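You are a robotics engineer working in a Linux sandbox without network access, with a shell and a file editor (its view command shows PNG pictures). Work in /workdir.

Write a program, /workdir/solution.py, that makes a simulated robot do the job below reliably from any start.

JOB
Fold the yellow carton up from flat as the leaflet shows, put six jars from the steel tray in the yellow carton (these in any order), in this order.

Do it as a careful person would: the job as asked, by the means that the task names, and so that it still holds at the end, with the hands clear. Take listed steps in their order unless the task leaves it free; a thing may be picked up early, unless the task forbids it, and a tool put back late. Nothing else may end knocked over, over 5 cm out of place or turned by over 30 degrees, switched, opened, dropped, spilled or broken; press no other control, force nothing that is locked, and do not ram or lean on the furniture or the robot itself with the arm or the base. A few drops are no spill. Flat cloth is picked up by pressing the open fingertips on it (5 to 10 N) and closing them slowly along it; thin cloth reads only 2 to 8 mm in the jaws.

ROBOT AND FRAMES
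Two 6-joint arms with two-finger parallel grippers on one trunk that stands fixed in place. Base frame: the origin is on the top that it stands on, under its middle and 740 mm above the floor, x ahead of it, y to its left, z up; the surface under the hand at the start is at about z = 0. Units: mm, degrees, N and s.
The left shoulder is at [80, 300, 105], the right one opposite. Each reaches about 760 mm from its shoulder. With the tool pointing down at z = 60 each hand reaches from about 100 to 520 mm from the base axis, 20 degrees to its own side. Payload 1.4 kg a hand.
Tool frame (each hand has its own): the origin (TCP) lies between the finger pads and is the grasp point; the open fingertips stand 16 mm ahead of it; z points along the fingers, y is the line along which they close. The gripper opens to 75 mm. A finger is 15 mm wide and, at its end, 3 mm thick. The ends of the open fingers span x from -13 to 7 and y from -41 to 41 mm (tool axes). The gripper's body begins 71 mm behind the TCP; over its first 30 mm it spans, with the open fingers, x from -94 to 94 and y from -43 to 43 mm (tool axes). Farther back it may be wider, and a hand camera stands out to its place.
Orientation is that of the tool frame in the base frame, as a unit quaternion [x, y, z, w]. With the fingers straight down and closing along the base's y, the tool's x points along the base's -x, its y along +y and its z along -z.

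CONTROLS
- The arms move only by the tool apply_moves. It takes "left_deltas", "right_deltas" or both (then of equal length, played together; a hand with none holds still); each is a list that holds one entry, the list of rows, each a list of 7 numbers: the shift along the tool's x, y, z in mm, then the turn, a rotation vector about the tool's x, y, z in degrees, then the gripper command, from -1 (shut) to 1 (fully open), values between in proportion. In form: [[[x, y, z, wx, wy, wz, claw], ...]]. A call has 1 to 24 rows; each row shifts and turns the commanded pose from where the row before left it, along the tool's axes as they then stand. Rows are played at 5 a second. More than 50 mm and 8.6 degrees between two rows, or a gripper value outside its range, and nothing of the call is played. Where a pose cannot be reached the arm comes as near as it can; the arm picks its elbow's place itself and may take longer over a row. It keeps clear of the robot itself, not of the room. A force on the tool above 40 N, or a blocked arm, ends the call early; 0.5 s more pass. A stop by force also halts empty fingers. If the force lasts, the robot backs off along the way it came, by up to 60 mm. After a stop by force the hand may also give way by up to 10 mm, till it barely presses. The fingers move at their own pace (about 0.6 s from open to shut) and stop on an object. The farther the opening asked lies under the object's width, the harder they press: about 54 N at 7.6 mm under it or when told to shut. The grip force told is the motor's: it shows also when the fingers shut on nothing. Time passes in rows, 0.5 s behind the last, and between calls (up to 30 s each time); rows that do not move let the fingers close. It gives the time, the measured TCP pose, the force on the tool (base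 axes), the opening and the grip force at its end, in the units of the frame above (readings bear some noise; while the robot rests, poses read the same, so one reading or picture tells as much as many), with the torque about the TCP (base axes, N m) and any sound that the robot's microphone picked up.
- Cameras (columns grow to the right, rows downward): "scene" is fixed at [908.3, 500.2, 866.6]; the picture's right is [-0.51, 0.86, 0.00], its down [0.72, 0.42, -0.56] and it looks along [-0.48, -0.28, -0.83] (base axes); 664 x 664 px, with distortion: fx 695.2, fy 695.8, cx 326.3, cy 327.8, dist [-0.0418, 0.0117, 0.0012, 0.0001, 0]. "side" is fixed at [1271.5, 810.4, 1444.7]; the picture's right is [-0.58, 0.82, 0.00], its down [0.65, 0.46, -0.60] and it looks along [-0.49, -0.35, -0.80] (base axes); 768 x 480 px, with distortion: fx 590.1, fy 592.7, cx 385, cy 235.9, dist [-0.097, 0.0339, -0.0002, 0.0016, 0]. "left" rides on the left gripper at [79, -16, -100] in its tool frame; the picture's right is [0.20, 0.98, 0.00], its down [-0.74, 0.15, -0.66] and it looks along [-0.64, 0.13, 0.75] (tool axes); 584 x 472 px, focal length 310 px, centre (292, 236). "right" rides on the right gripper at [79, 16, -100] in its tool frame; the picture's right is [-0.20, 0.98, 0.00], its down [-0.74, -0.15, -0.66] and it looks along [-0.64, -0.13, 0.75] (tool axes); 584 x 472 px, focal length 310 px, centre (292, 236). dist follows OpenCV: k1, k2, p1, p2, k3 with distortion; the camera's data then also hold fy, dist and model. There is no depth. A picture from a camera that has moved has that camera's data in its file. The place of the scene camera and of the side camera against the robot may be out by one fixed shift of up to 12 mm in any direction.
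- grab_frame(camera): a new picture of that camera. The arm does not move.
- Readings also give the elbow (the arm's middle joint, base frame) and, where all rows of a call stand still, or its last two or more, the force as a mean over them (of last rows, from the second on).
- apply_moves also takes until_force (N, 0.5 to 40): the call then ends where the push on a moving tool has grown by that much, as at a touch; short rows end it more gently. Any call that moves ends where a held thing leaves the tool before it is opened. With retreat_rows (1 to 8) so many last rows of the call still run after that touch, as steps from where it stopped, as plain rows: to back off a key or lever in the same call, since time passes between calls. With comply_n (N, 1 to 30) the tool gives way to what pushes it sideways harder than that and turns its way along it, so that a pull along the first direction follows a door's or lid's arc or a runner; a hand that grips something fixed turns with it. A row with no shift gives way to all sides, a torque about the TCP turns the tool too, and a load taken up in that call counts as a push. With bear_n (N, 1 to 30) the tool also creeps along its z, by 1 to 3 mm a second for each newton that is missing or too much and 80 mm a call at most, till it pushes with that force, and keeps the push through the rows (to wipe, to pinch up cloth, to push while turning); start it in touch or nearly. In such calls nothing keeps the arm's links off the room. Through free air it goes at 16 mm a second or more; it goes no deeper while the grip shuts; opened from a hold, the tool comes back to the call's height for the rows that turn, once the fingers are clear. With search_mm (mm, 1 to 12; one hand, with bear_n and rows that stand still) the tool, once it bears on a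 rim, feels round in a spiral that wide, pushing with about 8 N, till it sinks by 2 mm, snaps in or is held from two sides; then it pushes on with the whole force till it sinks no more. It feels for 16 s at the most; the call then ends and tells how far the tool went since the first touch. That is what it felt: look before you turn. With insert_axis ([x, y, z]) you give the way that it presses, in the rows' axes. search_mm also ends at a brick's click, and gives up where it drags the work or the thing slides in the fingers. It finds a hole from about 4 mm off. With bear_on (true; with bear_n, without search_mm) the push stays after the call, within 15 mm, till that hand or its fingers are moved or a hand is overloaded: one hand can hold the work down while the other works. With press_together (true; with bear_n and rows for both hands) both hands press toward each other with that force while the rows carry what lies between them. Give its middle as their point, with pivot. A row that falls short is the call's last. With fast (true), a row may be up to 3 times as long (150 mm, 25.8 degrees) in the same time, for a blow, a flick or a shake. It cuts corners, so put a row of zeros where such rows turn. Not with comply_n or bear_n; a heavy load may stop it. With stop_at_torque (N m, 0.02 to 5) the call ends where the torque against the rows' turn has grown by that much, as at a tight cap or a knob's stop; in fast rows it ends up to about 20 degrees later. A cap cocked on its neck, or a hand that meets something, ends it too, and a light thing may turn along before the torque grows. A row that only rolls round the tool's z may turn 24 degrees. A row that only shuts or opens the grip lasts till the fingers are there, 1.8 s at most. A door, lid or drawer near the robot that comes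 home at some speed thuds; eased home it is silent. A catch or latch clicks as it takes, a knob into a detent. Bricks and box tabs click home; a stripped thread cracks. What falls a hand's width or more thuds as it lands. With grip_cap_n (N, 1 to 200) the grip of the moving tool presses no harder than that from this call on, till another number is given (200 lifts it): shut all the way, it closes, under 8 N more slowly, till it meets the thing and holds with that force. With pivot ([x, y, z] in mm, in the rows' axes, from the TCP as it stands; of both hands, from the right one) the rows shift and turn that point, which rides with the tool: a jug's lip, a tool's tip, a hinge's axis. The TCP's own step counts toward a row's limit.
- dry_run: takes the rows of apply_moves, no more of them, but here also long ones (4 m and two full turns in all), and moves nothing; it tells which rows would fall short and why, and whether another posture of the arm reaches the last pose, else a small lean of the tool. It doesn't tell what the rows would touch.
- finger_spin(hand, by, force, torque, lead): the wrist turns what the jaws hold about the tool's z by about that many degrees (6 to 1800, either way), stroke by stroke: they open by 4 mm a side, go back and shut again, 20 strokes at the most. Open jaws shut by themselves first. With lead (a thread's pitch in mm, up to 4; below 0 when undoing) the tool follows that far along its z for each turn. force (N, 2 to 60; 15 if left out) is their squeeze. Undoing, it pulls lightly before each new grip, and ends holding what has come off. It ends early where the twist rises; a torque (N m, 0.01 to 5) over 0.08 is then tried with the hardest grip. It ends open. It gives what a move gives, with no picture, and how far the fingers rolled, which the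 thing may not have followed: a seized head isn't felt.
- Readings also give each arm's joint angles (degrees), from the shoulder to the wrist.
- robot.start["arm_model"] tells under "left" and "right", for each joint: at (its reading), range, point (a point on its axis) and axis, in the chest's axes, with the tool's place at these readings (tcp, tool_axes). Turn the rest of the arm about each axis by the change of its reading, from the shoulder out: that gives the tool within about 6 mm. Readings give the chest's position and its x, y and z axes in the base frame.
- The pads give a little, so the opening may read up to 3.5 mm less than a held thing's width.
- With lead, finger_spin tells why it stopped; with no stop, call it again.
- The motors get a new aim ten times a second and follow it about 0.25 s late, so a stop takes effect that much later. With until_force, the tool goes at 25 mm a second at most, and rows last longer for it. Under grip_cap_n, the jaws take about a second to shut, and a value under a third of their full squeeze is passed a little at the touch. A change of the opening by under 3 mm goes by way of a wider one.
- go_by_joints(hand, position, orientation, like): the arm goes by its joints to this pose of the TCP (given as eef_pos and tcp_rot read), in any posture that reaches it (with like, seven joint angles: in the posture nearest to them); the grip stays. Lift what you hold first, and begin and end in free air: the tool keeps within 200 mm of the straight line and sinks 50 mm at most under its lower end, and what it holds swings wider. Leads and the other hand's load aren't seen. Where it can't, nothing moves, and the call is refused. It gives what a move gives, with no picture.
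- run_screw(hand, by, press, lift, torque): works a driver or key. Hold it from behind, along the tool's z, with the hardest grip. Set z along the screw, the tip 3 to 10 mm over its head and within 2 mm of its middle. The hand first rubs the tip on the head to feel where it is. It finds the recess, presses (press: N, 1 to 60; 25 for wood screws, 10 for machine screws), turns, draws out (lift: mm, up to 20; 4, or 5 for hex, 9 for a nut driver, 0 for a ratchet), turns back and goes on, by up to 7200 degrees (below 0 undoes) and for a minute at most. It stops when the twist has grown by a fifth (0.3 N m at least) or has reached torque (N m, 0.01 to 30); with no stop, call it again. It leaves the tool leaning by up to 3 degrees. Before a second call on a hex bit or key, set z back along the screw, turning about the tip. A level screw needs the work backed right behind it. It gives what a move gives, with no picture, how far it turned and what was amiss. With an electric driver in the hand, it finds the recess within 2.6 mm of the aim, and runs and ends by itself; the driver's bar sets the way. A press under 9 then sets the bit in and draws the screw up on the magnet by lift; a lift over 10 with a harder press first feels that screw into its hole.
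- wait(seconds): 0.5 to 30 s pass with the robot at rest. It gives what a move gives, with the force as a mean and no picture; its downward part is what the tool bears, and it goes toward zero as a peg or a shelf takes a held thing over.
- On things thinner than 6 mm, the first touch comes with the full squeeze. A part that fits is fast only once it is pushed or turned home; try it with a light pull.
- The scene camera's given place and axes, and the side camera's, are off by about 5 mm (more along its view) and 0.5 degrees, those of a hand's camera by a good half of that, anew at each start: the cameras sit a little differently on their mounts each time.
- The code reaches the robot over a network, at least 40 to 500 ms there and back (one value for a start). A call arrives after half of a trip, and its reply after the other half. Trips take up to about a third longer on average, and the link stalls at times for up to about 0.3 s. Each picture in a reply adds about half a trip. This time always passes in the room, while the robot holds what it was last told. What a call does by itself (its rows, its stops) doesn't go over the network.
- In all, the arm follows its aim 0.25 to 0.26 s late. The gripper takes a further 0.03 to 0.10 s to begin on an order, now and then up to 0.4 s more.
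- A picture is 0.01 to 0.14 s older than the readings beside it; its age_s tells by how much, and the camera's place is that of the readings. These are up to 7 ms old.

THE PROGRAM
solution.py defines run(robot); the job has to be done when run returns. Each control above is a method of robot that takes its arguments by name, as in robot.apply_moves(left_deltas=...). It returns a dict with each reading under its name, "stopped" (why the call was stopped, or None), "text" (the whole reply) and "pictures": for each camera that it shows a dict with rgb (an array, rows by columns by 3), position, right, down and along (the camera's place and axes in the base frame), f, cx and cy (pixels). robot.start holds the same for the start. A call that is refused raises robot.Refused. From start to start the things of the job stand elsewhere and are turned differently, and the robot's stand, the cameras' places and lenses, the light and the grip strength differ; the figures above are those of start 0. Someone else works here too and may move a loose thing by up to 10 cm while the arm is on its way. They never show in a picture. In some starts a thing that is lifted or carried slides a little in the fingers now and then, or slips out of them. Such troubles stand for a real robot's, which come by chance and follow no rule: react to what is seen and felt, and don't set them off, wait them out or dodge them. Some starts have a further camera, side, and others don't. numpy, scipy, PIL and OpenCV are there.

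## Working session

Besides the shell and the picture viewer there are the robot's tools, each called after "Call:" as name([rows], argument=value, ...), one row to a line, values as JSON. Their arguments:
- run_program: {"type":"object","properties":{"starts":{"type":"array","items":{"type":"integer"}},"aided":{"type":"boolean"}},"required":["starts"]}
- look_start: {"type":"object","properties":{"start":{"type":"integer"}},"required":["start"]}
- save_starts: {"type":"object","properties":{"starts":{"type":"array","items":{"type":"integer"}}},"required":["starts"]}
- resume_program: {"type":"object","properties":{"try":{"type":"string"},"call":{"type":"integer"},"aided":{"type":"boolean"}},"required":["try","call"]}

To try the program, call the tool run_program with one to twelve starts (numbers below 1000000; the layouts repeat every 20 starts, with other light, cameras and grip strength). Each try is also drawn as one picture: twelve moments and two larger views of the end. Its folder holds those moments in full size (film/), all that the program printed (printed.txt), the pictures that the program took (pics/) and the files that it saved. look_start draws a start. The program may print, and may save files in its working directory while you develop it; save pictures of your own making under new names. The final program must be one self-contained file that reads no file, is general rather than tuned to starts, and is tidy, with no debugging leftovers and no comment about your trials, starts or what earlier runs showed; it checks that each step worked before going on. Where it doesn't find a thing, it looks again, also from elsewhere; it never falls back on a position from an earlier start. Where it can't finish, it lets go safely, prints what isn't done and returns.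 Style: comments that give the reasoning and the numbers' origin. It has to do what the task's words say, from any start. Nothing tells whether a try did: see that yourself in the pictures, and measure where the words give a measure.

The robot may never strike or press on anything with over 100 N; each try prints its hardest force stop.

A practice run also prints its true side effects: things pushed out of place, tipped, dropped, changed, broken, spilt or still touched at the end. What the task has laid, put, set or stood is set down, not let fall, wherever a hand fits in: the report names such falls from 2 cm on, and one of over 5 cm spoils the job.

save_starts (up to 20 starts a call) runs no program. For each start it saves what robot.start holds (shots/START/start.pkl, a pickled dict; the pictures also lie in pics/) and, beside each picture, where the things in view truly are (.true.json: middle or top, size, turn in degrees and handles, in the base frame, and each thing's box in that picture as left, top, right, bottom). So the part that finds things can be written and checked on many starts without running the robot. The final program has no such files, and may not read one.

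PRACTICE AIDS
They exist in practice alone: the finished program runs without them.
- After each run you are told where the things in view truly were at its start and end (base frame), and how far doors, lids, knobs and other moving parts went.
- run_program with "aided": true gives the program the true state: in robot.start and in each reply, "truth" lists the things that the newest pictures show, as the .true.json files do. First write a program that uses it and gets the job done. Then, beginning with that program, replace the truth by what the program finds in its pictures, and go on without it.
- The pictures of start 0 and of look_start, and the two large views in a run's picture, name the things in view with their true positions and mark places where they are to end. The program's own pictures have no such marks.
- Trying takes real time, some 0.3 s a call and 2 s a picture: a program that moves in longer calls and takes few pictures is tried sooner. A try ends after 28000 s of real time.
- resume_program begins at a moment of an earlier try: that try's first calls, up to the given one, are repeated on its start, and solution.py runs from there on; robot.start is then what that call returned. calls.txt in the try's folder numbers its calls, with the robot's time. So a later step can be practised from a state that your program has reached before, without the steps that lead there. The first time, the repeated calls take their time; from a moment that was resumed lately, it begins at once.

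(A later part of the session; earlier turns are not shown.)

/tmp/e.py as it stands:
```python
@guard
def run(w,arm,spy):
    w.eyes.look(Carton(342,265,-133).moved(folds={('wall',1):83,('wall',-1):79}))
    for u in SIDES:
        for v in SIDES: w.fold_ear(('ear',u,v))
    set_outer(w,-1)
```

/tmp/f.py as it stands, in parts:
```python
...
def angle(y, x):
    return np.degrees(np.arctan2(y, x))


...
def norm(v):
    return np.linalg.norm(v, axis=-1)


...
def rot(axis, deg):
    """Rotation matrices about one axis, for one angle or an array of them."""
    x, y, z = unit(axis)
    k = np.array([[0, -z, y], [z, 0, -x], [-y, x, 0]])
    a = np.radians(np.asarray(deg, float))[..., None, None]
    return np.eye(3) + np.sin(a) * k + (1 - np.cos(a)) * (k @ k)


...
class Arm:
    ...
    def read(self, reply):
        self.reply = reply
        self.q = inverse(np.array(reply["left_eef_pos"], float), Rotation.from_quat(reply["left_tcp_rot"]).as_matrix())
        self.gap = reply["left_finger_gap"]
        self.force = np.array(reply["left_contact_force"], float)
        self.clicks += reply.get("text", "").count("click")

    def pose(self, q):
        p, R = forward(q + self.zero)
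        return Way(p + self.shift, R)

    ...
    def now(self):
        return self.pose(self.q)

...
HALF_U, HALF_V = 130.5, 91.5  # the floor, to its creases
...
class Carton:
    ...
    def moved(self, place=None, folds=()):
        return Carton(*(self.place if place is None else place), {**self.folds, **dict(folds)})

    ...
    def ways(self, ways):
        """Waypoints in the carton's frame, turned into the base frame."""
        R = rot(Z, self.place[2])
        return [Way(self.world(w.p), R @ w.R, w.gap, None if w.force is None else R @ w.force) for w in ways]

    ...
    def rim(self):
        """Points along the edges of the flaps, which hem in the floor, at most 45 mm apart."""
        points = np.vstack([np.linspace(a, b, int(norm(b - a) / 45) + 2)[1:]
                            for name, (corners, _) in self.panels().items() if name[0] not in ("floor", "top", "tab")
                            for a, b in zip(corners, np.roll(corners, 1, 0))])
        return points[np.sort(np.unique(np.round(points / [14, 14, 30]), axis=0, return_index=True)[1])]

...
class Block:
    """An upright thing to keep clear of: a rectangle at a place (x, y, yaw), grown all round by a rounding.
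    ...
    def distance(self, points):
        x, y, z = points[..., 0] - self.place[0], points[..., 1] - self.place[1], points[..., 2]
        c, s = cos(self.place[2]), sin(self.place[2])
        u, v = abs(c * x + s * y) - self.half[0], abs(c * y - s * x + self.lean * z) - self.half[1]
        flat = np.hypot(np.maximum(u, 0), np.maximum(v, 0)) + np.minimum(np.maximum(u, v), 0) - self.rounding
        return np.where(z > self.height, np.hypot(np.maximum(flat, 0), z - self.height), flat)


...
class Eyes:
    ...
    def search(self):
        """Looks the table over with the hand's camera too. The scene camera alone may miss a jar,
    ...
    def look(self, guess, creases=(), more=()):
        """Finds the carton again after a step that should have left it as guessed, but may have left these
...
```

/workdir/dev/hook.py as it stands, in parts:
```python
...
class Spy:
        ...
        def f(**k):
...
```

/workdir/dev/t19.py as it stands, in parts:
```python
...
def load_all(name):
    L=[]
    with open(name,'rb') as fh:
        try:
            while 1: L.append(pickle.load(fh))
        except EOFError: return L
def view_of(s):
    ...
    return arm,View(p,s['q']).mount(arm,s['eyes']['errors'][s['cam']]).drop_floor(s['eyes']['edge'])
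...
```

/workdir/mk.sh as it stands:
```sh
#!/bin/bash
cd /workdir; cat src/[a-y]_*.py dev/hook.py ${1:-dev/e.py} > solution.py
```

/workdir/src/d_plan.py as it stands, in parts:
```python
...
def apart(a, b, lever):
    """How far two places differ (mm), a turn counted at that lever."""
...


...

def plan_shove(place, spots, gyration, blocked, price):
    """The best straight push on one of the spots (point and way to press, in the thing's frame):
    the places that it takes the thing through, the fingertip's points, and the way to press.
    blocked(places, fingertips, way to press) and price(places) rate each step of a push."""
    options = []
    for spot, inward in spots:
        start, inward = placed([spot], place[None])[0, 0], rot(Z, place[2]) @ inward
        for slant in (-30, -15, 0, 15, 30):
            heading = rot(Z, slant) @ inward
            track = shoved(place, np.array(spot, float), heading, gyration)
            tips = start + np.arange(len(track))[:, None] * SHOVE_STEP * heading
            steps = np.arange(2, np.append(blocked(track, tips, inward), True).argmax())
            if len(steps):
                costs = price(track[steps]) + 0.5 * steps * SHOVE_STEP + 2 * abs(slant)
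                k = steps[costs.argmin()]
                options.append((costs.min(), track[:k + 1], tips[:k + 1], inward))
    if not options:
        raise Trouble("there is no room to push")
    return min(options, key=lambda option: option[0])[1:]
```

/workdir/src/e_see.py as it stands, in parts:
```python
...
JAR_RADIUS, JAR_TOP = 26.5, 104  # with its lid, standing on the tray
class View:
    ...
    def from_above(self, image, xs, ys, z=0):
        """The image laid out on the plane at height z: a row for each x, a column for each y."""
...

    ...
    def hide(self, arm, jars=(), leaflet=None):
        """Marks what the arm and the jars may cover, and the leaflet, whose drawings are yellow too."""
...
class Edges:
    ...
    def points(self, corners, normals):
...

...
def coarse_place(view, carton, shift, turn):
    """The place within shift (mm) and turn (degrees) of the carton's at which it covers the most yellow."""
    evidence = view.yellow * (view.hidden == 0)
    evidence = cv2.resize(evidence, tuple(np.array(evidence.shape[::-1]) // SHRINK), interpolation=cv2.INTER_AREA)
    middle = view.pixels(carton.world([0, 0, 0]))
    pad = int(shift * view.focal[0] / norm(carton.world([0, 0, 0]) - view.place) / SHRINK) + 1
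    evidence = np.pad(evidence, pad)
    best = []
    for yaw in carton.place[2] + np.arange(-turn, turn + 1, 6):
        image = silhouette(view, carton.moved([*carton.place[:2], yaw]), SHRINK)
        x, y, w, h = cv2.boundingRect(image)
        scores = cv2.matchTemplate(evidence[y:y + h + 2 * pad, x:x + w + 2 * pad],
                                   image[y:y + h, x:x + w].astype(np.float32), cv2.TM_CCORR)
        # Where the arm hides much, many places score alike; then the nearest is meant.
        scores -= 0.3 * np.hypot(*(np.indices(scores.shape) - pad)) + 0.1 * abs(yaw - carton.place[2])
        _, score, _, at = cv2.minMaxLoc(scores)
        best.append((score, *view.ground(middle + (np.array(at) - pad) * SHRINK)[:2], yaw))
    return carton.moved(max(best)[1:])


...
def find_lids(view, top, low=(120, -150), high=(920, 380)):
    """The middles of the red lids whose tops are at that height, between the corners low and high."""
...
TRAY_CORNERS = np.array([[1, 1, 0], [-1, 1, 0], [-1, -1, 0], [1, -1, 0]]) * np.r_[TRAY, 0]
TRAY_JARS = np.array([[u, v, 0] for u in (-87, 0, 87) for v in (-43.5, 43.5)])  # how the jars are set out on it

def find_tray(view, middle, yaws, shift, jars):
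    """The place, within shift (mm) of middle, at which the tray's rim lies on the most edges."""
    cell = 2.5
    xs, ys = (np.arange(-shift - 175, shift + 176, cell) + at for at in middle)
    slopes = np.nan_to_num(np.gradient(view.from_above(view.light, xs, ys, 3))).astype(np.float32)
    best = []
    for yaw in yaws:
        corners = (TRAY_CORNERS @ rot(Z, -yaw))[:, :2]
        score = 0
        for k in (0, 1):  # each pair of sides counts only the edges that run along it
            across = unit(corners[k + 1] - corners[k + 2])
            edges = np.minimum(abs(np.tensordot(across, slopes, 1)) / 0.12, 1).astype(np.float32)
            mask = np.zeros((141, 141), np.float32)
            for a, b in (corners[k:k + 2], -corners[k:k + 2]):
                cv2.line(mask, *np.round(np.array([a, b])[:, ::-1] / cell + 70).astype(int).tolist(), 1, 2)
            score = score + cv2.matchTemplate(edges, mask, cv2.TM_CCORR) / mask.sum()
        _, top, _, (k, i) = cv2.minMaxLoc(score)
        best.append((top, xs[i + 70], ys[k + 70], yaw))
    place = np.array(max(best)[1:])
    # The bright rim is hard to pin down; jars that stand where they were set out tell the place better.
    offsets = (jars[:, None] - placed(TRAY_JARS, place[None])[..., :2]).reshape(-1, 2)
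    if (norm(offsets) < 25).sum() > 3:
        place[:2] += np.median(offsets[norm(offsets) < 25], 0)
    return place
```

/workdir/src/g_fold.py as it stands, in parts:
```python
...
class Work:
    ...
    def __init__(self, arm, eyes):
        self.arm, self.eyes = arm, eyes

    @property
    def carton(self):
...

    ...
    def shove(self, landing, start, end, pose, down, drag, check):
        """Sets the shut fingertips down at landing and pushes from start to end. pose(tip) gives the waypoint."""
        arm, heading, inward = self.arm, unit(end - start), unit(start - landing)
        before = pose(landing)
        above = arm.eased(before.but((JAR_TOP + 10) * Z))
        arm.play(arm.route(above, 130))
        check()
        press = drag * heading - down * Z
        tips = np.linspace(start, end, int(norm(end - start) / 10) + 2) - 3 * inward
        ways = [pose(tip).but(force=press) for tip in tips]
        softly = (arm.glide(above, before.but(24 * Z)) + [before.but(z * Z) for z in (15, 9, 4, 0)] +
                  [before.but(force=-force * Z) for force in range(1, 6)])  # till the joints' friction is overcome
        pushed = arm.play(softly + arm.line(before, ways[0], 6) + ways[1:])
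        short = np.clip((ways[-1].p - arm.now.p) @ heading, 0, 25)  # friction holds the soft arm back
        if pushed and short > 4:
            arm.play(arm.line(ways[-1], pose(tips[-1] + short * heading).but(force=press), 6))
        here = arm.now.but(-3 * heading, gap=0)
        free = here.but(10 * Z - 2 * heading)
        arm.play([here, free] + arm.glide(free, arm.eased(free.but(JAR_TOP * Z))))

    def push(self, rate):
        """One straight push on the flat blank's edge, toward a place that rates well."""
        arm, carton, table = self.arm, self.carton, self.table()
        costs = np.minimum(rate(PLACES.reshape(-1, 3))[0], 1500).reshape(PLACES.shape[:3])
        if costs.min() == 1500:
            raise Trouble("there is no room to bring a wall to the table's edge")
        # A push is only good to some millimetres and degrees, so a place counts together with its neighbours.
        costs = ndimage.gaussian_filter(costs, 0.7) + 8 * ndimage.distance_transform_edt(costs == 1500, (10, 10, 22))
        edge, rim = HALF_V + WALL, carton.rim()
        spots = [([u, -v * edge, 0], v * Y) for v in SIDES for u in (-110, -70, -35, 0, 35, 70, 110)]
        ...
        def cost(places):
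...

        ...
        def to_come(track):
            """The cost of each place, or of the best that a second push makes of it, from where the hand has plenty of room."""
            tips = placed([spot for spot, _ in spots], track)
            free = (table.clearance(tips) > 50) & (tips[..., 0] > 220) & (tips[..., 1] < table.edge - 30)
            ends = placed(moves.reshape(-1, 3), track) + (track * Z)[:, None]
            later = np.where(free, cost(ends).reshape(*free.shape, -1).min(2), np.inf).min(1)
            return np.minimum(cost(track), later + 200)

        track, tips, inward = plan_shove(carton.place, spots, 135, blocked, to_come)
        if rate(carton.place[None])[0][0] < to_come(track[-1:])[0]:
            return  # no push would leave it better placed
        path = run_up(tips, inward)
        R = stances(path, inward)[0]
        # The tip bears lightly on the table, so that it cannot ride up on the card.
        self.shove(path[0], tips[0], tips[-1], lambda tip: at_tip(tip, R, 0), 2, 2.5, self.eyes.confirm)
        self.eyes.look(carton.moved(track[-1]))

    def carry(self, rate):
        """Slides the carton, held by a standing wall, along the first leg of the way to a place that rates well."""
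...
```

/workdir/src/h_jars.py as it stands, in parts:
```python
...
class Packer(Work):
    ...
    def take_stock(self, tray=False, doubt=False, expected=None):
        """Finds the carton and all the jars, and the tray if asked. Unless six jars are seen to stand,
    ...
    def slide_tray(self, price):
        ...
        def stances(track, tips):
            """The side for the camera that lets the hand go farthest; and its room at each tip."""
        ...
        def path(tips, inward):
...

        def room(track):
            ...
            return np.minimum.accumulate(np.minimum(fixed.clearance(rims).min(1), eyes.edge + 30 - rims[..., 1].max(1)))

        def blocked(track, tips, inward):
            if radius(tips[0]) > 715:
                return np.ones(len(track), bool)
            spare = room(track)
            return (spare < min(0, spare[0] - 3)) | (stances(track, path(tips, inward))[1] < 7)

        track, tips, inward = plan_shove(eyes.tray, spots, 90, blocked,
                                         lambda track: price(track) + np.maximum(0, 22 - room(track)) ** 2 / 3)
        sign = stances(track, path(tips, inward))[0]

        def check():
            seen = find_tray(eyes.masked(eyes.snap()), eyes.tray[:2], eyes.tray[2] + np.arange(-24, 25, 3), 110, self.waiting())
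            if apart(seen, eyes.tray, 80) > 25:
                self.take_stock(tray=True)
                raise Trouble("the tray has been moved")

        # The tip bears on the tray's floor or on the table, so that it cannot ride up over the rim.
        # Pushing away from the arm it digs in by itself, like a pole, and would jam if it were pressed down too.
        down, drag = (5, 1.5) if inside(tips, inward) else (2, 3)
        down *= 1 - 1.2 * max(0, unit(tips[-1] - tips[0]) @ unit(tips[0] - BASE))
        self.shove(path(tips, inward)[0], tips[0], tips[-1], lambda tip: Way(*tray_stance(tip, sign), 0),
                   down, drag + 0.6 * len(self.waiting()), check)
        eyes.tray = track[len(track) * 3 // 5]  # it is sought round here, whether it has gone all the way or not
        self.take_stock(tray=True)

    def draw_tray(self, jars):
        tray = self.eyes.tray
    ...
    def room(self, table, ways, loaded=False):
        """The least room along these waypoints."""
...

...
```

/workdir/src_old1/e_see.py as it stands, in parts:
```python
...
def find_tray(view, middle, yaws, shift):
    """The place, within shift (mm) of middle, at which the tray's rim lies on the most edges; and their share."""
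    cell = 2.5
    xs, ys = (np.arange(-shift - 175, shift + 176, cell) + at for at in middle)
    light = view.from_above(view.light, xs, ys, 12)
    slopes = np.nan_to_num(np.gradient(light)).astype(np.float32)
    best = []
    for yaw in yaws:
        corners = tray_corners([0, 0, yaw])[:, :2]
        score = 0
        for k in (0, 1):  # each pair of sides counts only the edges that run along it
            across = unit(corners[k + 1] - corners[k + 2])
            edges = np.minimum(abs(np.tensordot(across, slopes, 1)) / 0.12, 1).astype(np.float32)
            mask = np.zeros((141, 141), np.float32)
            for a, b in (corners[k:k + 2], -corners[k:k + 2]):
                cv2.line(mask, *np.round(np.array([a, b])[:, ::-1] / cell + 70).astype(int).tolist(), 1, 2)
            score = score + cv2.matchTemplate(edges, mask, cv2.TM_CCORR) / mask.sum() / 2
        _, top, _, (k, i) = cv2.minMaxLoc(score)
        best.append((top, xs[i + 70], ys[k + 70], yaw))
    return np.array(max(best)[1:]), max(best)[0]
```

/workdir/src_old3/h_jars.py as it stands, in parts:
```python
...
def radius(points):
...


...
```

```bash
cd /workdir && cat dev/t19.py | head -30; grep -l find_tray dev/*.py; du -sh runs; ls runs | cut -c1-3 | uniq -c | tail -12
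```

```text
# hand views before a grip
import os,glob,sys; os.environ['OPENBLAS_NUM_THREADS']='1'
import pickle
for f in sorted(glob.glob('/workdir/src/[a-y]_*.py')): exec(compile(open(f).read(),f,'exec'))
np.set_printoptions(precision=0,suppress=True,linewidth=200)
class R: start=pickle.load(open('/workdir/shots/6/start.pkl','rb'))
def load_all(name):
    L=[]
    with open(name,'rb') as fh:
        try:
            while 1: L.append(pickle.load(fh))
        except EOFError: return L
def view_of(s):
    arm=Arm(R()); arm.zero,arm.shift,arm.q=s['zero'],s['shift'],s['q']; p=dict(s['pic']); p['rgb']=cv2.imdecode(p['rgb'],1)[:,:,::-1]
    return arm,View(p,s['q']).mount(arm,s['eyes']['errors'][s['cam']]).drop_floor(s['eyes']['edge'])
def grips(runs):
    for d in sorted(sum([glob.glob(f'/workdir/runs/{r}*') for r in runs],[])):
        for s in load_all(d+'/shots.pkl'):
            if s['cam']=='left' and s['home'] is not None:
                arm,v=view_of(s); J=s['eyes']['jars']; w=arm.now; yield d,s,arm,v,J[norm(J-(w.p+70*w.R[:,2])[:2]).argmin()]
if __name__=='__main__':
    ims=[]
    for d,s,arm,v,jar in grips(sys.argv[1:]):
        im=v.rgb.clip(0,255).astype('u1').copy()
        for z in (JAR_TOP,JAR_TOP-LID_HEIGHT):
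            for p in v.pixels(np.r_[jar,z]+JAR_RADIUS*(rot(Z,np.arange(0,360,15))@X)): cv2.circle(im,tuple(np.round(p).astype(int).tolist()),1,(0,255,0),-1)
        ims.append(im[40:300,140:440])
    ims=ims[:8]; cv2.imwrite('/workdir/v/a.png',np.vstack([np.hstack(ims[:4]),np.hstack(ims[4:8])])[:,:,::-1])
dev/t4.py
6.1G	runs
      6 025
      5 026
      1 027
      1 028
      8 029
      8 030
      8 031
     10 032
     10 033
     10 034
     10 035
     10 036
```

```bash
cd /workdir && cat > dev/t27.py <<'P'
# tray finder on the survey's last scene picture
exec(open('/workdir/dev/t19.py').read().split('if __name__')[0])
def survey_shot(d):
    S=load_all(d+'/shots.pkl')
    return [s for s in S if s['cam']=='scene' and s['eyes'].get('leaflet') is not None][0]
if __name__=='__main__':
    s=survey_shot(glob.glob(f'/workdir/runs/{sys.argv[1]}')[0]); arm,v=view_of(s); jars=find_lids(v,JAR_TOP); v.hide(arm,jars,s['eyes']['leaflet'])
    xs,ys=np.arange(500,950,1.),np.arange(-20,420,1.)
    im=np.dstack([np.nan_to_num(v.from_above(np.ascontiguousarray(v.rgb[...,c]),xs,ys,3)) for c in (2,1,0)]).clip(0,255).astype('u1')
    cv2.imwrite('/workdir/v/a.png',np.hstack([cv2.resize(v.rgb[...,::-1].clip(0,255).astype('u1'),(450,450)),im]))
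P
python3 dev/t27.py 036_start117
```

```text
(no output)
```

View /workdir/v/a.png

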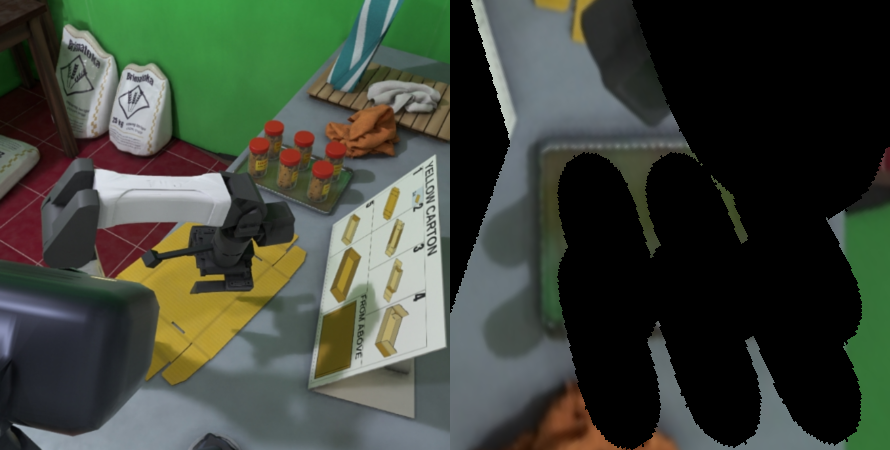

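```bash
cd /workdir && cp -r src src_old4 && python3 - <<'P'
s=open('src/e_see.py').read()
def rep(a,b):
    global s
    assert s.count(a)==1,a
    s=s.replace(a,b)
rep('''    """The place, within shift (mm) of middle, at which the tray's rim lies on the most edges."""''',
'''    """The place, within shift (mm) of middle, at which the tray's rim lies on the most edges,
    and the most jars stand as they were set out; they may hide much of the rim."""''')
rep('''    best = []
    for yaw in yaws:
        corners = (TRAY_CORNERS @ rot(Z, -yaw))[:, :2]
        score = 0
''','''    to_jar = np.hypot(xs[:, None, None] - jars[:, 0], ys[:, None] - jars[:, 1]).min(2, initial=99)
    best = []
    for yaw in yaws:
        corners, mask = (TRAY_CORNERS @ rot(Z, -yaw))[:, :2], np.zeros((141, 141), np.float32)
        mask[tuple(np.round((TRAY_JARS @ rot(Z, -yaw))[:, :2].T / cell + 70).astype(int))] = 0.15
        score = cv2.matchTemplate(np.exp(-(to_jar / 12) ** 2).astype(np.float32), mask, cv2.TM_CCORR)
''')
open('src/e_see.py','w').write(s)
P
cat > dev/t28.py <<'P'
exec(open('/workdir/dev/t27.py').read().split("if __name__=='__main__':\n    s=")[0])
import multiprocessing as mp; cv2.setNumThreads(1)
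new=find_tray; o=open('/workdir/src_old4/e_see.py').read(); exec(o[o.index('def find_tray'):]); old=find_tray
def true_tray(J):
    c=J.mean(0); w,V=np.linalg.eigh((J-c).T@(J-c)); return np.r_[c,angle(V[1,1],V[0,1])%180]
def err(a,b): return np.r_[a[:2]-b[:2],(a[2]-b[2]+90)%180-90]
def one(d):
    S=load_all(d+'/shots.pkl'); s=[s for s in S if s['cam']=='scene' and s['eyes'].get('leaflet') is not None][0]
    arm,v=view_of(s); jars=find_lids(v,JAR_TOP); v.hide(arm,jars,s['eyes']['leaflet']); T=true_tray(jars)
    r=[err(f(v,np.median(jars,0),np.arange(0,180,3),100,jars),T) for f in (old,new)]
    out=d.split('/')[-1].replace('_start','/')+(f' j{len(jars)}' if len(jars)!=6 else '')+''.join(f' {n}{e}' for n,e in zip(('old','new'),r) if norm(e[:2])>5 or abs(e[2])>3)
    P=[s for s in S if s['cam']=='scene' and s['home'] is not None]; off=P[0]['eyes']['off'] if P else 0
    for s in P[::3]:
        arm,v=view_of(s); jars=find_lids(v,JAR_TOP); v.hide(arm,jars,s['eyes']['leaflet']); e=s['eyes']; t=e['tray']
        w=jars[Block(e['carton'][0],(HALF_U,HALF_V)).distance(np.c_[jars,np.zeros(len(jars))])>-10]
        a,b=[f(v,t[:2],t[2]+np.arange(-36,37,2),135,w) for f in (old,new)]
        T=[np.r_[x['centre'][:2]+off[:2],x['yaw']] for x in s['truth'] if x['name']=='steel tray']
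        if norm(err(a,b)[:2])>8 or abs(err(a,b)[2])>4 or (T and norm(err(b,T[0])[:2])>12): out+=f' @{s["n"]} w{len(w)} old{err(a,T[0] if T else t)} new{err(b,T[0] if T else t)}'+'T'*bool(T)
    return out
with mp.Pool(2) as P:
    for o in P.imap(one,sorted(sum([glob.glob(f'/workdir/runs/{r}*') for r in sys.argv[1:]],[]))): print(re.sub(r'\. +(?=[\d-])|\. ',',',o).replace('[ ','[').replace('.]',']'),end=' | ' if len(o)<9 else '\n',flush=True)
P
timeout 560 python3 dev/t28.py 036 034 033
```

```text
033/25 | 033/30 @206 w2 old[5,-5,0] new[-2,0,2] @217 w1 old[8,-2,2] new[-2,0,2]
033/31 @225 w2 old[8,0,2] new[-2,0,2]
033/32 | 033/39 | 033/40 @227 w1 old[-2,63,88] new[ 8,1,-90]T
033/46 | 033/57 old[0,27,-1] @160 w6 old[0,0,0] new[-0,-27,0] @207 w2 old[ 7,-5,-90] new[-3,-3,-90]T
033/62 | 033/67 | 034/41 | 034/43 @437 w2 old[9,-9,89] new[9,-9,89]T
034/44 @213 w2 old[8,0,-2] new[-2,0,-2] @224 w2 old[8,0,-2] new[-2,0,-2]
034/48 | 034/49 @383 w1 old[ 9,-5,-90] new[-1,2,-90]T @390 w1 old[ 8,-2,-89] new[-2,0,89]T
034/50 @213 w2 old[8,0,-2] new[-2,2,-2]
034/51 | 034/66 @218 w1 old[-5,-2,0] new[8,-2,0] @229 w1 old[5,-5,2] new[-5,-2,0]
034/82 @191 w5 old[0,0,0] new[ 3,-28,2]
034/87 @229 w3 old[8,0,-2] new[-2,0,-2] @244 w2 old[8,0,-2] new[-5,0,-2]
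036/110 @230 w1 old[8,2,0] new[-2,2,0]
036/111 @202 w3 old[8,-2,0] new[-2,0,0] @214 w2 old[8,-2,0] new[-2,0,0]
036/112 @233 w1 old[ 2,-5,-87] new[-3,3,-89]T
036/113 | 036/114 | 036/115 @220 w2 old[5,-8,-2] new[-2,0,-2]
036/116 | 036/117 old[44,-44,89] @208 w4 old[12,-8,0] new[0,-2,-2] @219 w3 old[12,-10,0] new[-2,-2,-2] @226 w3 old[12,-10,0] new[0,-2,-2] @232 w3 old[12,-10,0] new[-2,-2,-2] @238 w3 old[12,-10,0] new[0,0,0] @244 w3 old[12,-10,0] new[0,-2,-2] @250 w3 old[12,-10,0] new[0,0,0] @256 w3 old[12,-10,0] new[-2,-2,-2] @262 w3 old[12,-10,0] new[-2,-2,-2]
036/118 @201 w3 old[8,-2,0] new[-2,0,0] @213 w1 old[8,0,0] new[-2,0,0]
036/119 | 
```

```bash
cd /workdir && python3 - <<'P'
def edit(f,*pairs):
    s=open(f).read()
    for a,b in pairs:
        assert s.count(a)==1,a
        s=s.replace(a,b)
    open(f,'w').write(s)
s=open('src/e_see.py').read(); a=s.index("    place = np.array(max(best)[1:])\n    # The bright rim")
open('src/e_see.py','w').write(s[:a]+"    return np.array(max(best)[1:])\n\n\n")
edit('src/d_plan.py',
('def plan_shove(place, spots, gyration, blocked, price):','def plan_shove(place, spots, gyration, blocked, price, futile):'),
('''rate each step of a push."""''','''rate each step of a push.
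    It does not begin near the futile points."""'''),
('        for slant in (-30, -15, 0, 15, 30):\n','        for slant in (-30, -15, 0, 15, 30) * all(norm(start - point) > 25 for point in futile):\n'))
edit('src/g_fold.py',
('        self.arm, self.eyes = arm, eyes\n','        self.arm, self.eyes, self.futile = arm, eyes, []\n'),
('135, blocked, to_come)','135, blocked, to_come, self.futile)'),
('''        if pushed and short > 4:
''','''        if pushed and 4 < short < 60:  # farther behind than that, the tip is caught
'''),
('''        short = np.clip((ways[-1].p - arm.now.p) @ heading, 0, 25)  # friction holds the soft arm back
''','''        short = (ways[-1].p - arm.now.p) @ heading  # friction holds the soft arm back
'''),
('pose(tips[-1] + short * heading)','pose(tips[-1] + min(short, 25) * heading)'),
('''    def push(self, rate):
''','''    def judge_push(self, track, tips, place):
        """A push that has hardly moved the thing is not tried again."""
        if apart(place, track[0], 100) < 0.3 * apart(track[-1], track[0], 100):
            self.futile.append(tips[0])

    def push(self, rate):
'''),
('''        self.eyes.look(carton.moved(track[-1]))
''','''        self.eyes.look(carton.moved(track[-1]))
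        self.judge_push(track, tips, self.carton.place)
'''))
edit('src/h_jars.py',
('''            if radius(tips[0]) > 715:
                return np.ones(len(track), bool)
            spare = room(track)
            return (spare < min(0, spare[0] - 3)) | (stances(track, path(tips, inward))[1] < 7)
''','''            if radius(tips[0]) > 715:
                return np.ones(len(track), bool)
            spare, tips = room(track), path(tips, inward)
            return (spare < min(0, spare[0] - 3)) | (stances(track, tips)[1] < 7) | (tips[:, 1] > eyes.edge - 18)
'''),
('''        track, tips, inward = plan_shove(eyes.tray, spots, 90, blocked,
                                         lambda track: price(track) + np.maximum(0, 22 - room(track)) ** 2 / 3)
''','''        def cost(track):
            return price(track) + np.maximum(0, 22 - room(track)) ** 2 / 3

        track, tips, inward = plan_shove(eyes.tray, spots, 90, blocked, cost, self.futile)
'''),
('''whether it has gone all the way or not
        self.take_stock(tray=True)
''','''whether it has gone all the way or not
        self.take_stock(tray=True)
        self.judge_push(track, tips, eyes.tray)
'''))
P
for s in 115 117; do grep -n -m1 -B7 -A6 "stops so far" runs/036_start$s/log.txt | sed -E 's/\| \[.*(stopped|stops)/| \1/' | cut -c1-170;  grep -B1 -A1 -m1 -i "stop" runs/036_start$s/calls.txt | cut -c1-200; done; awk '/carry @62/{f=1} f{print; if (++n>14) exit}' runs/036_start114/log.txt | cut -c1-190
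```

```text
157-140 o90 t78 i102 L90 g8/51 A(r50 n-10) B(r50 n-1) Ax-3 z6 e[2,-4] in17
158-141 o90 t78 i102 L90 g9/18 A(r51 n-10) B(r51 n-1) Ax-3 z5 e[1,-5] in16 T1
159-142 o90 t78 i102 L90 g9/18 A(r52 n-10) B(r52 n-1) Ax-3 z4 e[-0,5] in16
160-143 o90 t79 i102 L90 g9/18 A(r52 n-10) B(r52 n-1) Ax-3 z4 e[-2,17] in16
161-144 o90 t80 i101 L90 g9/18 A(r53 n-9) B(r53 n-0) Ax-3 z4 e[-3,29] in16
162-145 o90 t80 i100 L90 g9/18 A(r56 n-9) B(r56 n-0) Ax-3 z-0 e[-5,37] in16 heard: click, click
163-146 o90 t80 i99 L91 g60/0 A(r50 n-49) B(r52 n11) Ax-41 z5 e[-4,5] in24
164:147 338s let_go [346,349,71] e[-1,3,-5] f[1,0,-3] g60.1 | stops so far: 1, the hardest at 40 N
165-  148 see [360,208,-269] w+86 w-85 e++81 e+-86 e-+85 e--84 o+90 t+80 i+100 o-47 sh0.97 j6 moved[5,-13,0] 1.6s err[2,-1,1] e++:-8
166->> lock_end i- @148 cpu63
167->> carry  @148 cpu64
168-149 347s approach [459,212,81] e[1,3,0] f[0,0,3] g44.2 | stops so far: 1, the hardest at 40 N
169-  150 see [360,208,-269]  sh0.96 j6 moved[0,0,0] 0.4s err[2,0,1] 
170-151 350s carry [455,210,43] e[0,2,-2] f[-2,0,0] g1.9 | stops so far: 1, the hardest at 40 N
205-176 o90 t76 i103 L90 g12/0 A(r50 n-12) B(r51 n1) Ax-4 z6 e[2,-5] in8 l passed its limit at 40 N (the readings are from after the 
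206-177 o90 t77 i103 L90 g8/51 A(r51 n-10) B(r51 n-2) Ax-4 z6 e[1,-4] in9
207-178 o90 t78 i103 L90 g9/18 A(r50 n-11) B(r50 n-2) Ax-4 z6 e[1,-5] in9
208-179 o90 t78 i103 L90 g9/18 A(r51 n-11) B(r51 n-2) Ax-4 z5 e[0,8] in9
209-180 o90 t78 i102 L90 g9/18 A(r52 n-11) B(r52 n-2) Ax-4 z5 e[-1,22] in9
210-181 o90 t81 i100 L90 g9/18 A(r52 n-11) B(r52 n-2) Ax-4 z4 e[-2,35] in9 heard: click, click
211-182 o90 t81 i98 L91 g60/0 A(r49 n-56) B(r52 n4) Ax-48 z5 e[-2,1] in26
212:183 445s let_go [367,335,73] e[-3,2,-7] f[0,0,-2] g60.1 | stops so far: 1, the hardest at 40 N
213-  184 see [389,185,-449] w+89 w-85 e++86 e+-86 e-+82 e--85 o+90 t+78 i+100 o-89 t-79 i-100 sh1.00 j6 moved[3,-22,0] 1.1s err[1,0,0] e--:-5 e-+:-7
214-FOLDED
215->> carry  @184 cpu85
216-185 453s approach [291,185,78] e[0,1,-4] f[3,0,1] g44.4 | stops so far: 1, the hardest at 40 N
217-  186 see [388,187,-449]  sh0.96 j6 moved[-1,2,0] 0.4s err[0,-1,0] e--:-5 jars [686,208][1,-1] [683,296][0,-1] [685,120][-2,0] [769,297][0,-1] [772,210][1,1] [772,122
218-187 456s carry [296,184,43] e[2,-1,-1] f[-1,0,1] g2.3 | stops so far: 1, the hardest at 40 N
```

```bash
cd /workdir && grep -n -B8 -A2 "passed its limit" runs/036_start115/log.txt runs/036_start117/log.txt -h | cut -c1-130; grep -h -A22 "carry  @62" runs/036_start114/log.txt | cut -c1-200; grep -c "passed its limit" runs/03[2-6]*/log.txt | grep -v ":0"
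```

```text
148-131 o89 t75 i93 L87 g17/2 A(r37 n-17) B(r39 n0) Ax-3 z18 e[6,8] in17 ng left the tool; the commanded pose is now the measured 
149-132 o89 t75 i96 L88 g15/10 A(r38 n-16) B(r40 n-1) Ax-3 z17 e[5,8] in17
150-133 o90 t66 i114 L89 g9/24 A(r43 n-10) B(r43 n-1) Ax-3 z15 e[4,7] in19 T1
151-134 o90 t66 i114 L89 g9/24 A(r43 n-10) B(r42 n-1) Ax-3 z15 e[4,6] in19 T1
152-135 o90 t66 i114 L89 g9/24 A(r43 n-10) B(r43 n-1) Ax-4 z15 e[2,18] in19 T1
153-136 o90 t67 i113 L89 g9/24 A(r42 n-11) B(r42 n-2) Ax-4 z16 e[0,26] in19 T1
154-137 o90 t68 i112 L89 g9/24 A(r42 n-10) B(r42 n-1) Ax-4 z16 e[-1,35] in19 T1
155-138 o90 t77 i104 L89 g9/25 A(r44 n-10) B(r44 n-1) Ax-4 z13 e[-2,40] in19 T1
156:139 o90 t77 i102 L89 g13/0 A(r51 n-11) B(r51 n3) Ax-3 z5 e[5,-7] in18 l passed its limit at 40 N (the readings are from after 
157-140 o90 t78 i102 L90 g8/51 A(r50 n-10) B(r50 n-1) Ax-3 z6 e[2,-4] in17
158-141 o90 t78 i102 L90 g9/18 A(r51 n-10) B(r51 n-1) Ax-3 z5 e[1,-5] in16 T1
--
197-168 o90 t98 i12 L93 g61/1 A(r-21 n-16) B(r37 n1) Ax-18 z46 e[5,3] in8
198-169 o89 t78 i91 L88 g17/14 A(r37 n-19) B(r40 n-3) Ax-5 z16 e[2,7] in7
199-170 o90 t72 i108 L90 g8/35 A(r40 n-9) B(r40 n-1) Ax-3 z17 e[1,7] in8
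200-171 o90 t72 i108 L90 g8/35 A(r40 n-9) B(r40 n-1) Ax-3 z17 e[1,5] in8
201-172 o90 t72 i108 L90 g8/35 A(r41 n-10) B(r41 n-1) Ax-3 z16 e[-0,19] in8
202-173 o90 t72 i108 L90 g8/35 A(r41 n-9) B(r41 n-1) Ax-3 z16 e[-1,28] in8
203-174 o90 t72 i108 L90 g9/35 A(r42 n-9) B(r42 n-1) Ax-3 z15 e[-1,38] in8
204-175 o90 t72 i108 L90 g9/35 A(r46 n-10) B(r46 n-2) Ax-4 z11 e[-3,43] in8
205:176 o90 t76 i103 L90 g12/0 A(r50 n-12) B(r51 n1) Ax-4 z6 e[2,-5] in8 l passed its limit at 40 N (the readings are from after t
206-177 o90 t77 i103 L90 g8/51 A(r51 n-10) B(r51 n-2) Ax-4 z6 e[1,-4] in9
207-178 o90 t78 i103 L90 g9/18 A(r50 n-11) B(r50 n-2) Ax-4 z6 e[1,-5] in9
>> carry  @62 cpu34
63 159s approach [227,289,86] e[0,1,0] f[0,0,1] g44.0 | [347,291,-90] w+71 w-79 e++85
  64 see [334,288,-90]  sh0.96 j6 moved[0,0,0] 0.4s err[3,0,0] 
65 162s carry [233,289,44] e[-1,1,0] f[0,0,0] g2.4 | [348,291,-90] w+71 w-79 e++85
66 164s carry [231,290,46] e[0,0,-1] f[2,0,0] g2.4 | [346,292,-90] z3 T1 w+71 w-78 e++85
67 165s let_go [222,290,90] e[0,0,-1] f[1,-1,-2] g29.9 | [346,292,-90] w+71 w-78 e++85
  68 see [333,288,-90]  sh0.95 j6 moved[3,-2,0] 0.3s err[2,0,0] 
  style 5 cost [480.]
69 172s approach [319,406,134] e[0,0,0] f[3,0,2] g43.9 | [346,292,-90] w+71 w-78
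70 175s approach [447,457,91] e[0,0,-1] f[-7,-1,-2] g43.9 | [346,292,-90] w+71 w-78
  71 see [334,288,-91]  sh0.94 j6 moved[2,0,0] 0.4s err[4,0,-1] 
72 178s fold_ear [436,464,38] e[-1,-3,-3] f[3,0,0] g2.1 | [349,292,-91] z3 T1 w+72 w-78
  TROUBLE fold_ear a pose is out of the arm's reach
73 181s withdraw [452,451,135] e[1,0,-4] f[6,0,0] g32.1 | [349,292,-91] w+72 w-78
  74 see [337,289,-91]  sh0.94 j6 moved[4,1,-1] 0.4s err[4,0,0] 
>> fold_ear e-+ @74 cpu38
>> carry  @74 cpu38
75 190s approach [264,355,137] e[0,0,1] f[5,0,3] g44.3 | [349,292,-91] w+72 w-78
76 194s approach [226,291,88] e[0,1,0] f[2,1,1] g44.3 | [349,292,-91] w+72 w-78 e++84
  77 see [337,289,-91]  sh0.97 j6 moved[0,0,0] 0.4s err[3,0,0] 
78 197s carry [235,290,44] e[0,-1,1] f[1,0,0] g2.0 | [353,292,-91] w+72 w-76 e++84
79 199s carry [220,256,48] e[1,-1,2] f[3,2,2] g2.0 | [337,273,-82] z4 T1 w+72 w-74 e++84
80 200s let_go [207,254,89] e[-1,-1,-1] f[0,0,-2] g30.2 | [337,273,-82] w+72 w-74 e++84
runs/032_start26/log.txt:3
runs/032_start37/log.txt:1
runs/032_start47/log.txt:2
runs/033_start30/log.txt:1
runs/033_start31/log.txt:2
runs/033_start46/log.txt:1
runs/034_start49/log.txt:1
runs/035_start100/log.txt:1
runs/035_start105/log.txt:1
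runs/036_start115/log.txt:1
runs/036_start117/log.txt:1
```

```bash
cd /workdir && ./mk.sh && (NOISE=4 timeout 400 python3 dev/mock.py 15:16 2>&1 | tail -3) & cd /workdir; sleep 2; NOISE=4 timeout 400 python3 dev/mock.py 17:18 2>&1 | tail -3; wait
```

```text
15 432s cpu98 wPwCeeCeelClCkCkCT 10/20 10/25 10/30 10/35 10/40 5/50 10/45 10/20R ok
17 432s cpu97 wPwCeeCeelClCkCkCT 9/25 10/30 10/30 10/45 10/45 6/50 10/50 10/25R ok
```

Call:
run_program(starts=[115,117,120,121,122,123,124,125,126,127,128,129], aided=true)

```text
start 115: the program ran to its end; ended at 575 s after 258 calls; force stops 0; side effects: none; picture: runs/037_start115/film.png
truly, at the start (base frame, mm): yellow carton middle [288.0, 236.0, 2.0], turned -180.0 degrees; jar middle [710.0, 135.0, 54.0], turned -161.0 degrees; yellow carton inside top [288.0, 232.0, 3.0], turned -180.0 degrees; jar middle [624.0, 47.0, 54.0], turned -172.0 degrees; jar middle [624.0, 135.0, 54.0], turned -177.0 degrees; jar middle [710.0, 47.0, 54.0], turned 166.0 degrees; jar middle [624.0, 223.0, 54.0], turned 174.0 degrees; jar middle [710.0, 223.0, 54.0], turned -169.0 degrees; yellow carton left outer wall middle [445.0, 237.0, 2.0], turned to 0.0 degrees (shut 90.0, open 0.0); yellow carton left front ear middle [456.0, 354.0, 2.0], turned to 0.0 degrees (shut 90.0, open 0.0); yellow carton left wall top middle [475.0, 237.0, 2.0], turned to 0.0 degrees (shut 90.0, open 0.0); yellow carton front wall middle [287.0, 354.0, 2.0], turned to 0.0 degrees (shut 90.0, open 0.0); yellow carton left inner wall middle [505.0, 237.0, 2.0], turned to 0.0 degrees (shut 90.0, open 0.0); leaflet middle [380.0, -115.0, 133.0], turned 180.0 degrees; yellow carton left back ear middle [457.0, 120.0, 2.0],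 turned to 0.0 degrees (shut 90.0, open 0.0); yellow carton back wall middle [288.0, 118.0, 2.0], turned to 0.0 degrees (shut 90.0, open 0.0)
truly, at the end (base frame, mm): yellow carton middle [327.0, 221.0, 2.0], turned 83.0 degrees; jar middle [284.0, 303.0, 53.0], turned 175.0 degrees; yellow carton inside top [323.0, 221.0, 3.0], turned 83.0 degrees; jar middle [274.0, 227.0, 53.0], turned 165.0 degrees; jar middle [268.0, 155.0, 53.0], turned 174.0 degrees; jar middle [368.0, 292.0, 53.0], turned 155.0 degrees; jar middle [352.0, 143.0, 53.0], turned -145.0 degrees; jar middle [367.0, 221.0, 53.0], turned 110.0 degrees; steel tray middle [677.0, 132.0, 7.0], turned 174.0 degrees; leaflet middle [380.0, -115.0, 133.0], turned -180.0 degrees; yellow carton left front ear middle [361.0, 87.0, 30.0], turned to 89.7 degrees (shut 90.0, open 0.0); yellow carton front wall middle [419.0, 209.0, 28.0], turned to 86.0 degrees (shut 90.0, open 0.0); yellow carton left wall top middle [310.0, 94.0, 55.0], turned to 80.1 degrees (shut 90.0, open 0.0); yellow carton left outer wall middle [310.0, 91.0, 28.0], turned to 89.5 degrees (shut 90.0, open 0.0); yellow carton left inner wall middle [311.0, 98.0, 30.0], turned to 99.0 degrees (shut 90.0, open 0.0); yellow carton left back ear middle [259.0, 101.0, 30.0], turned to 89.7 degrees (shut 90.0, open 0.0)
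truly, parts that move: yellow carton left outer wall turns from 90 (shut) to 0 (open) degrees: 0 at the start, 0 to 93.5 on the way, 89.5 at the end; yellow carton left front ear turns from 90 (shut) to 0 (open) degrees: 0 at the start, -2.5 to 151.7 on the way, 89.7 at the end; yellow carton left wall top turns from 90 (shut) to 0 (open) degrees: 0 at the start, -0.2 to 96.1 on the way, 80.1 at the end; yellow carton front wall turns from 90 (shut) to 0 (open) degrees: 0 at the start, 0 to 136.4 on the way, 86 at the end; yellow carton left inner wall turns from 90 (shut) to 0 (open) degrees: 0 at the start, 0 to 109.3 on the way, 99 at the end; yellow carton left back ear turns from 90 (shut) to 0 (open) degrees: 0 at the start, -0.9 to 147.6 on the way, 89.7 at the end; yellow carton back wall turns from 90 (shut) to 0 (open) degrees: 0 at the start, -0.1 to 137.3 on the way, 86.2 at the end; yellow carton right outer wall turns from 90 (shut) to 0 (open) degrees: 0 at the start, 0 to 91.3 on the way, 89.5 at the end

start 117: the program ran to its end; ended at 197 s after 91 calls; force stops 0; side effects: none; picture: runs/037_start117/film.png
truly, at the start (base frame, mm): yellow carton middle [314.0, 231.0, 2.0], turned 169.0 degrees; jar middle [679.0, 297.0, 54.0], turned -13.0 degrees; yellow carton inside top [313.0, 227.0, 3.0], turned 169.0 degrees; jar middle [683.0, 121.0, 54.0], turned 12.0 degrees; jar middle [767.0, 210.0, 54.0], turned 4.0 degrees; jar middle [681.0, 209.0, 54.0], turned 20.0 degrees; jar middle [765.0, 298.0, 54.0], turned 9.0 degrees; jar middle [769.0, 122.0, 54.0], turned -5.0 degrees; yellow carton front wall middle [336.0, 347.0, 2.0], turned to 0.0 degrees (shut 90.0, open 0.0); yellow carton left front ear middle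 [502.0, 314.0, 2.0], turned to 0.0 degrees (shut 90.0, open 0.0); yellow carton left outer wall middle [469.0, 201.0, 2.0], turned to 0.0 degrees (shut 90.0, open 0.0); yellow carton left wall top middle [498.0, 196.0, 2.0], turned to 0.0 degrees (shut 90.0, open 0.0); yellow carton left inner wall middle [527.0, 190.0, 2.0], turned to 0.0 degrees (shut 90.0, open 0.0); leaflet middle [437.0, -106.0, 133.0], turned -164.0 degrees; yellow carton back wall middle [292.0, 115.0, 2.0], turned to 0.0 degrees (shut 90.0, open 0.0); yellow carton left back ear middle [458.0, 84.0, 2.0], turned to 0.0 degrees (shut 90.0, open 0.0)
truly, at the end (base frame, mm): yellow carton middle [317.0, 243.0, 2.0], turned 97.0 degrees; jar middle [679.0, 297.0, 54.0], turned -13.0 degrees; yellow carton inside top [313.0, 243.0, 3.0], turned 97.0 degrees; jar middle [683.0, 121.0, 54.0], turned 12.0 degrees; jar middle [767.0, 210.0, 54.0], turned 4.0 degrees; jar middle [681.0, 209.0, 54.0], turned 20.0 degrees; jar middle [765.0, 298.0, 54.0], turned 9.0 degrees; jar middle [769.0, 122.0, 54.0], turned -5.0 degrees; yellow carton left back ear middle [243.0, 63.0, 26.0], turned to -1.2 degrees (shut 90.0, open 0.0); yellow carton left inner wall middle [345.0, 28.0, 2.0], turned to 0.0 degrees (shut 90.0, open 0.0); yellow carton left wall top middle [341.0, 58.0, 2.0], turned to 0.0 degrees (shut 90.0, open 0.0); yellow carton left outer wall middle [337.0, 87.0, 2.0], turned to 0.2 degrees (shut 90.0, open 0.0); leaflet middle [437.0, -106.0, 133.0], turned -164.0 degrees; yellow carton left front ear middle [390.0, 119.0, 35.0], turned to 82.7 degrees (shut 90.0, open 0.0); yellow carton back wall middle [221.0, 231.0, 28.0], turned to 79.1 degrees (shut 90.0, open 0.0); yellow carton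 front wall middle [413.0, 256.0, 28.0], turned to 78.0 degrees (shut 90.0, open 0.0)
truly, parts that move: yellow carton front wall turns from 90 (shut) to 0 (open) degrees: 0 at the start, 0 to 136.8 on the way, 78 at the end; yellow carton left front ear turns from 90 (shut) to 0 (open) degrees: 0 at the start, -2.9 to 151.4 on the way, 82.7 at the end; yellow carton left outer wall turns from 90 (shut) to 0 (open) degrees: 0 at the start, 0 to 0.4 on the way, 0.2 at the end; yellow carton left wall top turns from 90 (shut) to 0 (open) degrees: 0 at the start, 0 to 0 on the way, 0 at the end; yellow carton left inner wall turns from 90 (shut) to 0 (open) degrees: 0 at the start, 0 to 0 on the way, 0 at the end; yellow carton back wall turns from 90 (shut) to 0 (open) degrees: 0 at the start, -0.1 to 136.6 on the way, 79.1 at the end; yellow carton left back ear turns from 90 (shut) to 0 (open) degrees: 0 at the start, -1.3 to 0.1 on the way, -1.2 at the end; yellow carton right outer wall turns from 90 (shut) to 0 (open) degrees: 0 at the start, -0.1 to 0.5 on the way, -0.1 at the end

start 120: the program ran to its end; ended at 742 s after 288 calls; force stops 0; side effects: none; picture: runs/037_start120/film.png
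truly, at the start (base frame, mm): yellow carton middle [294.0, 211.0, 2.0], turned -158.0 degrees; jar middle [773.0, 209.0, 54.0], turned -154.0 degrees; yellow carton inside top [295.0, 207.0, 3.0], turned -158.0 degrees; jar middle [687.0, 199.0, 54.0], turned -170.0 degrees; jar middle [763.0, 296.0, 54.0], turned -162.0 degrees; jar middle [677.0, 286.0, 54.0], turned -179.0 degrees; jar middle [697.0, 112.0, 54.0], turned -165.0 degrees; jar middle [783.0, 122.0, 54.0], turned 173.0 degrees; yellow carton left outer wall middle [440.0, 270.0, 2.0], turned to 0.0 degrees (shut 90.0, open 0.0); yellow carton left wall top middle [467.0, 281.0, 2.0], turned to 0.0 degrees (shut 90.0, open 0.0); yellow carton left front ear middle [407.0, 382.0, 2.0], turned to 0.0 degrees (shut 90.0, open 0.0); yellow carton left inner wall middle [495.0, 292.0, 2.0], turned to 0.0 degrees (shut 90.0, open 0.0); yellow carton front wall middle [249.0, 320.0, 2.0], turned to 0.0 degrees (shut 90.0, open 0.0); yellow carton left back ear middle [495.0, 166.0, 2.0], turned to 0.0 degrees (shut 90.0, open 0.0); leaflet middle [344.0, -99.0, 133.0], turned -178.0 degrees; yellow carton back wall middle [338.0, 101.0, 2.0], turned to 0.0 degrees (shut 90.0, open 0.0)
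truly, at the end (base frame, mm): yellow carton middle [318.0, 209.0, 2.0], turned 83.0 degrees; jar middle [279.0, 294.0, 53.0], turned 176.0 degrees; yellow carton inside top [314.0, 210.0, 3.0], turned 83.0 degrees; jar middle [271.0, 217.0, 53.0], turned 175.0 degrees; jar middle [261.0, 141.0, 53.0], turned 172.0 degrees; jar middle [359.0, 282.0, 53.0], turned 155.0 degrees; jar middle [347.0, 209.0, 53.0], turned -148.0 degrees; jar middle [340.0, 129.0, 53.0], turned -172.0 degrees; yellow carton right back ear middle [283.0, 342.0, 30.0], turned to 89.7 degrees (shut 90.0, open 0.0); leaflet middle [344.0, -99.0, 133.0], turned -178.0 degrees; yellow carton back wall middle [225.0, 221.0, 28.0], turned to 86.1 degrees (shut 90.0, open 0.0); yellow carton right wall top middle [334.0, 336.0, 55.0], turned to 80.3 degrees (shut 90.0, open 0.0); yellow carton right outer wall middle [335.0, 339.0, 28.0], turned to 89.5 degrees (shut 90.0, open 0.0); yellow carton right inner wall middle [334.0, 332.0, 30.0], turned to 98.8 degrees (shut 90.0, open 0.0); yellow carton right front ear middle [385.0, 329.0, 30.0], turned to 89.7 degrees (shut 90.0, open 0.0); yellow carton left back ear middle [250.0, 89.0, 30.0], turned to 89.7 degrees (shut 90.0, open 0.0)
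truly, parts that move: yellow carton left outer wall turns from 90 (shut) to 0 (open) degrees: 0 at the start, 0 to 94 on the way, 89.5 at the end; yellow carton left wall top turns from 90 (shut) to 0 (open) degrees: 0 at the start, 0 to 96.5 on the way, 80.3 at the end; yellow carton left front ear turns from 90 (shut) to 0 (open) degrees: 0 at the start, -2.4 to 149.9 on the way, 89.7 at the end; yellow carton left inner wall turns from 90 (shut) to 0 (open) degrees: 0 at the start, 0 to 111.8 on the way, 98.8 at the end; yellow carton front wall turns from 90 (shut) to 0 (open) degrees: 0 at the start, -0.7 to 136.2 on the way, 86 at the end; yellow carton left back ear turns from 90 (shut) to 0 (open) degrees: 0 at the start, -0.9 to 154.6 on the way, 89.7 at the end; yellow carton back wall turns from 90 (shut) to 0 (open) degrees: 0 at the start, -0.1 to 135 on the way, 86.1 at the end; yellow carton right outer wall turns from 90 (shut) to 0 (open) degrees: 0 at the start, 0 to 92.2 on the way, 89.5 at the end

start 121: the program ran to its end; ended at 644 s after 278 calls; force stops 1, the hardest at 40 N; side effects: none; picture: runs/037_start121/film.png
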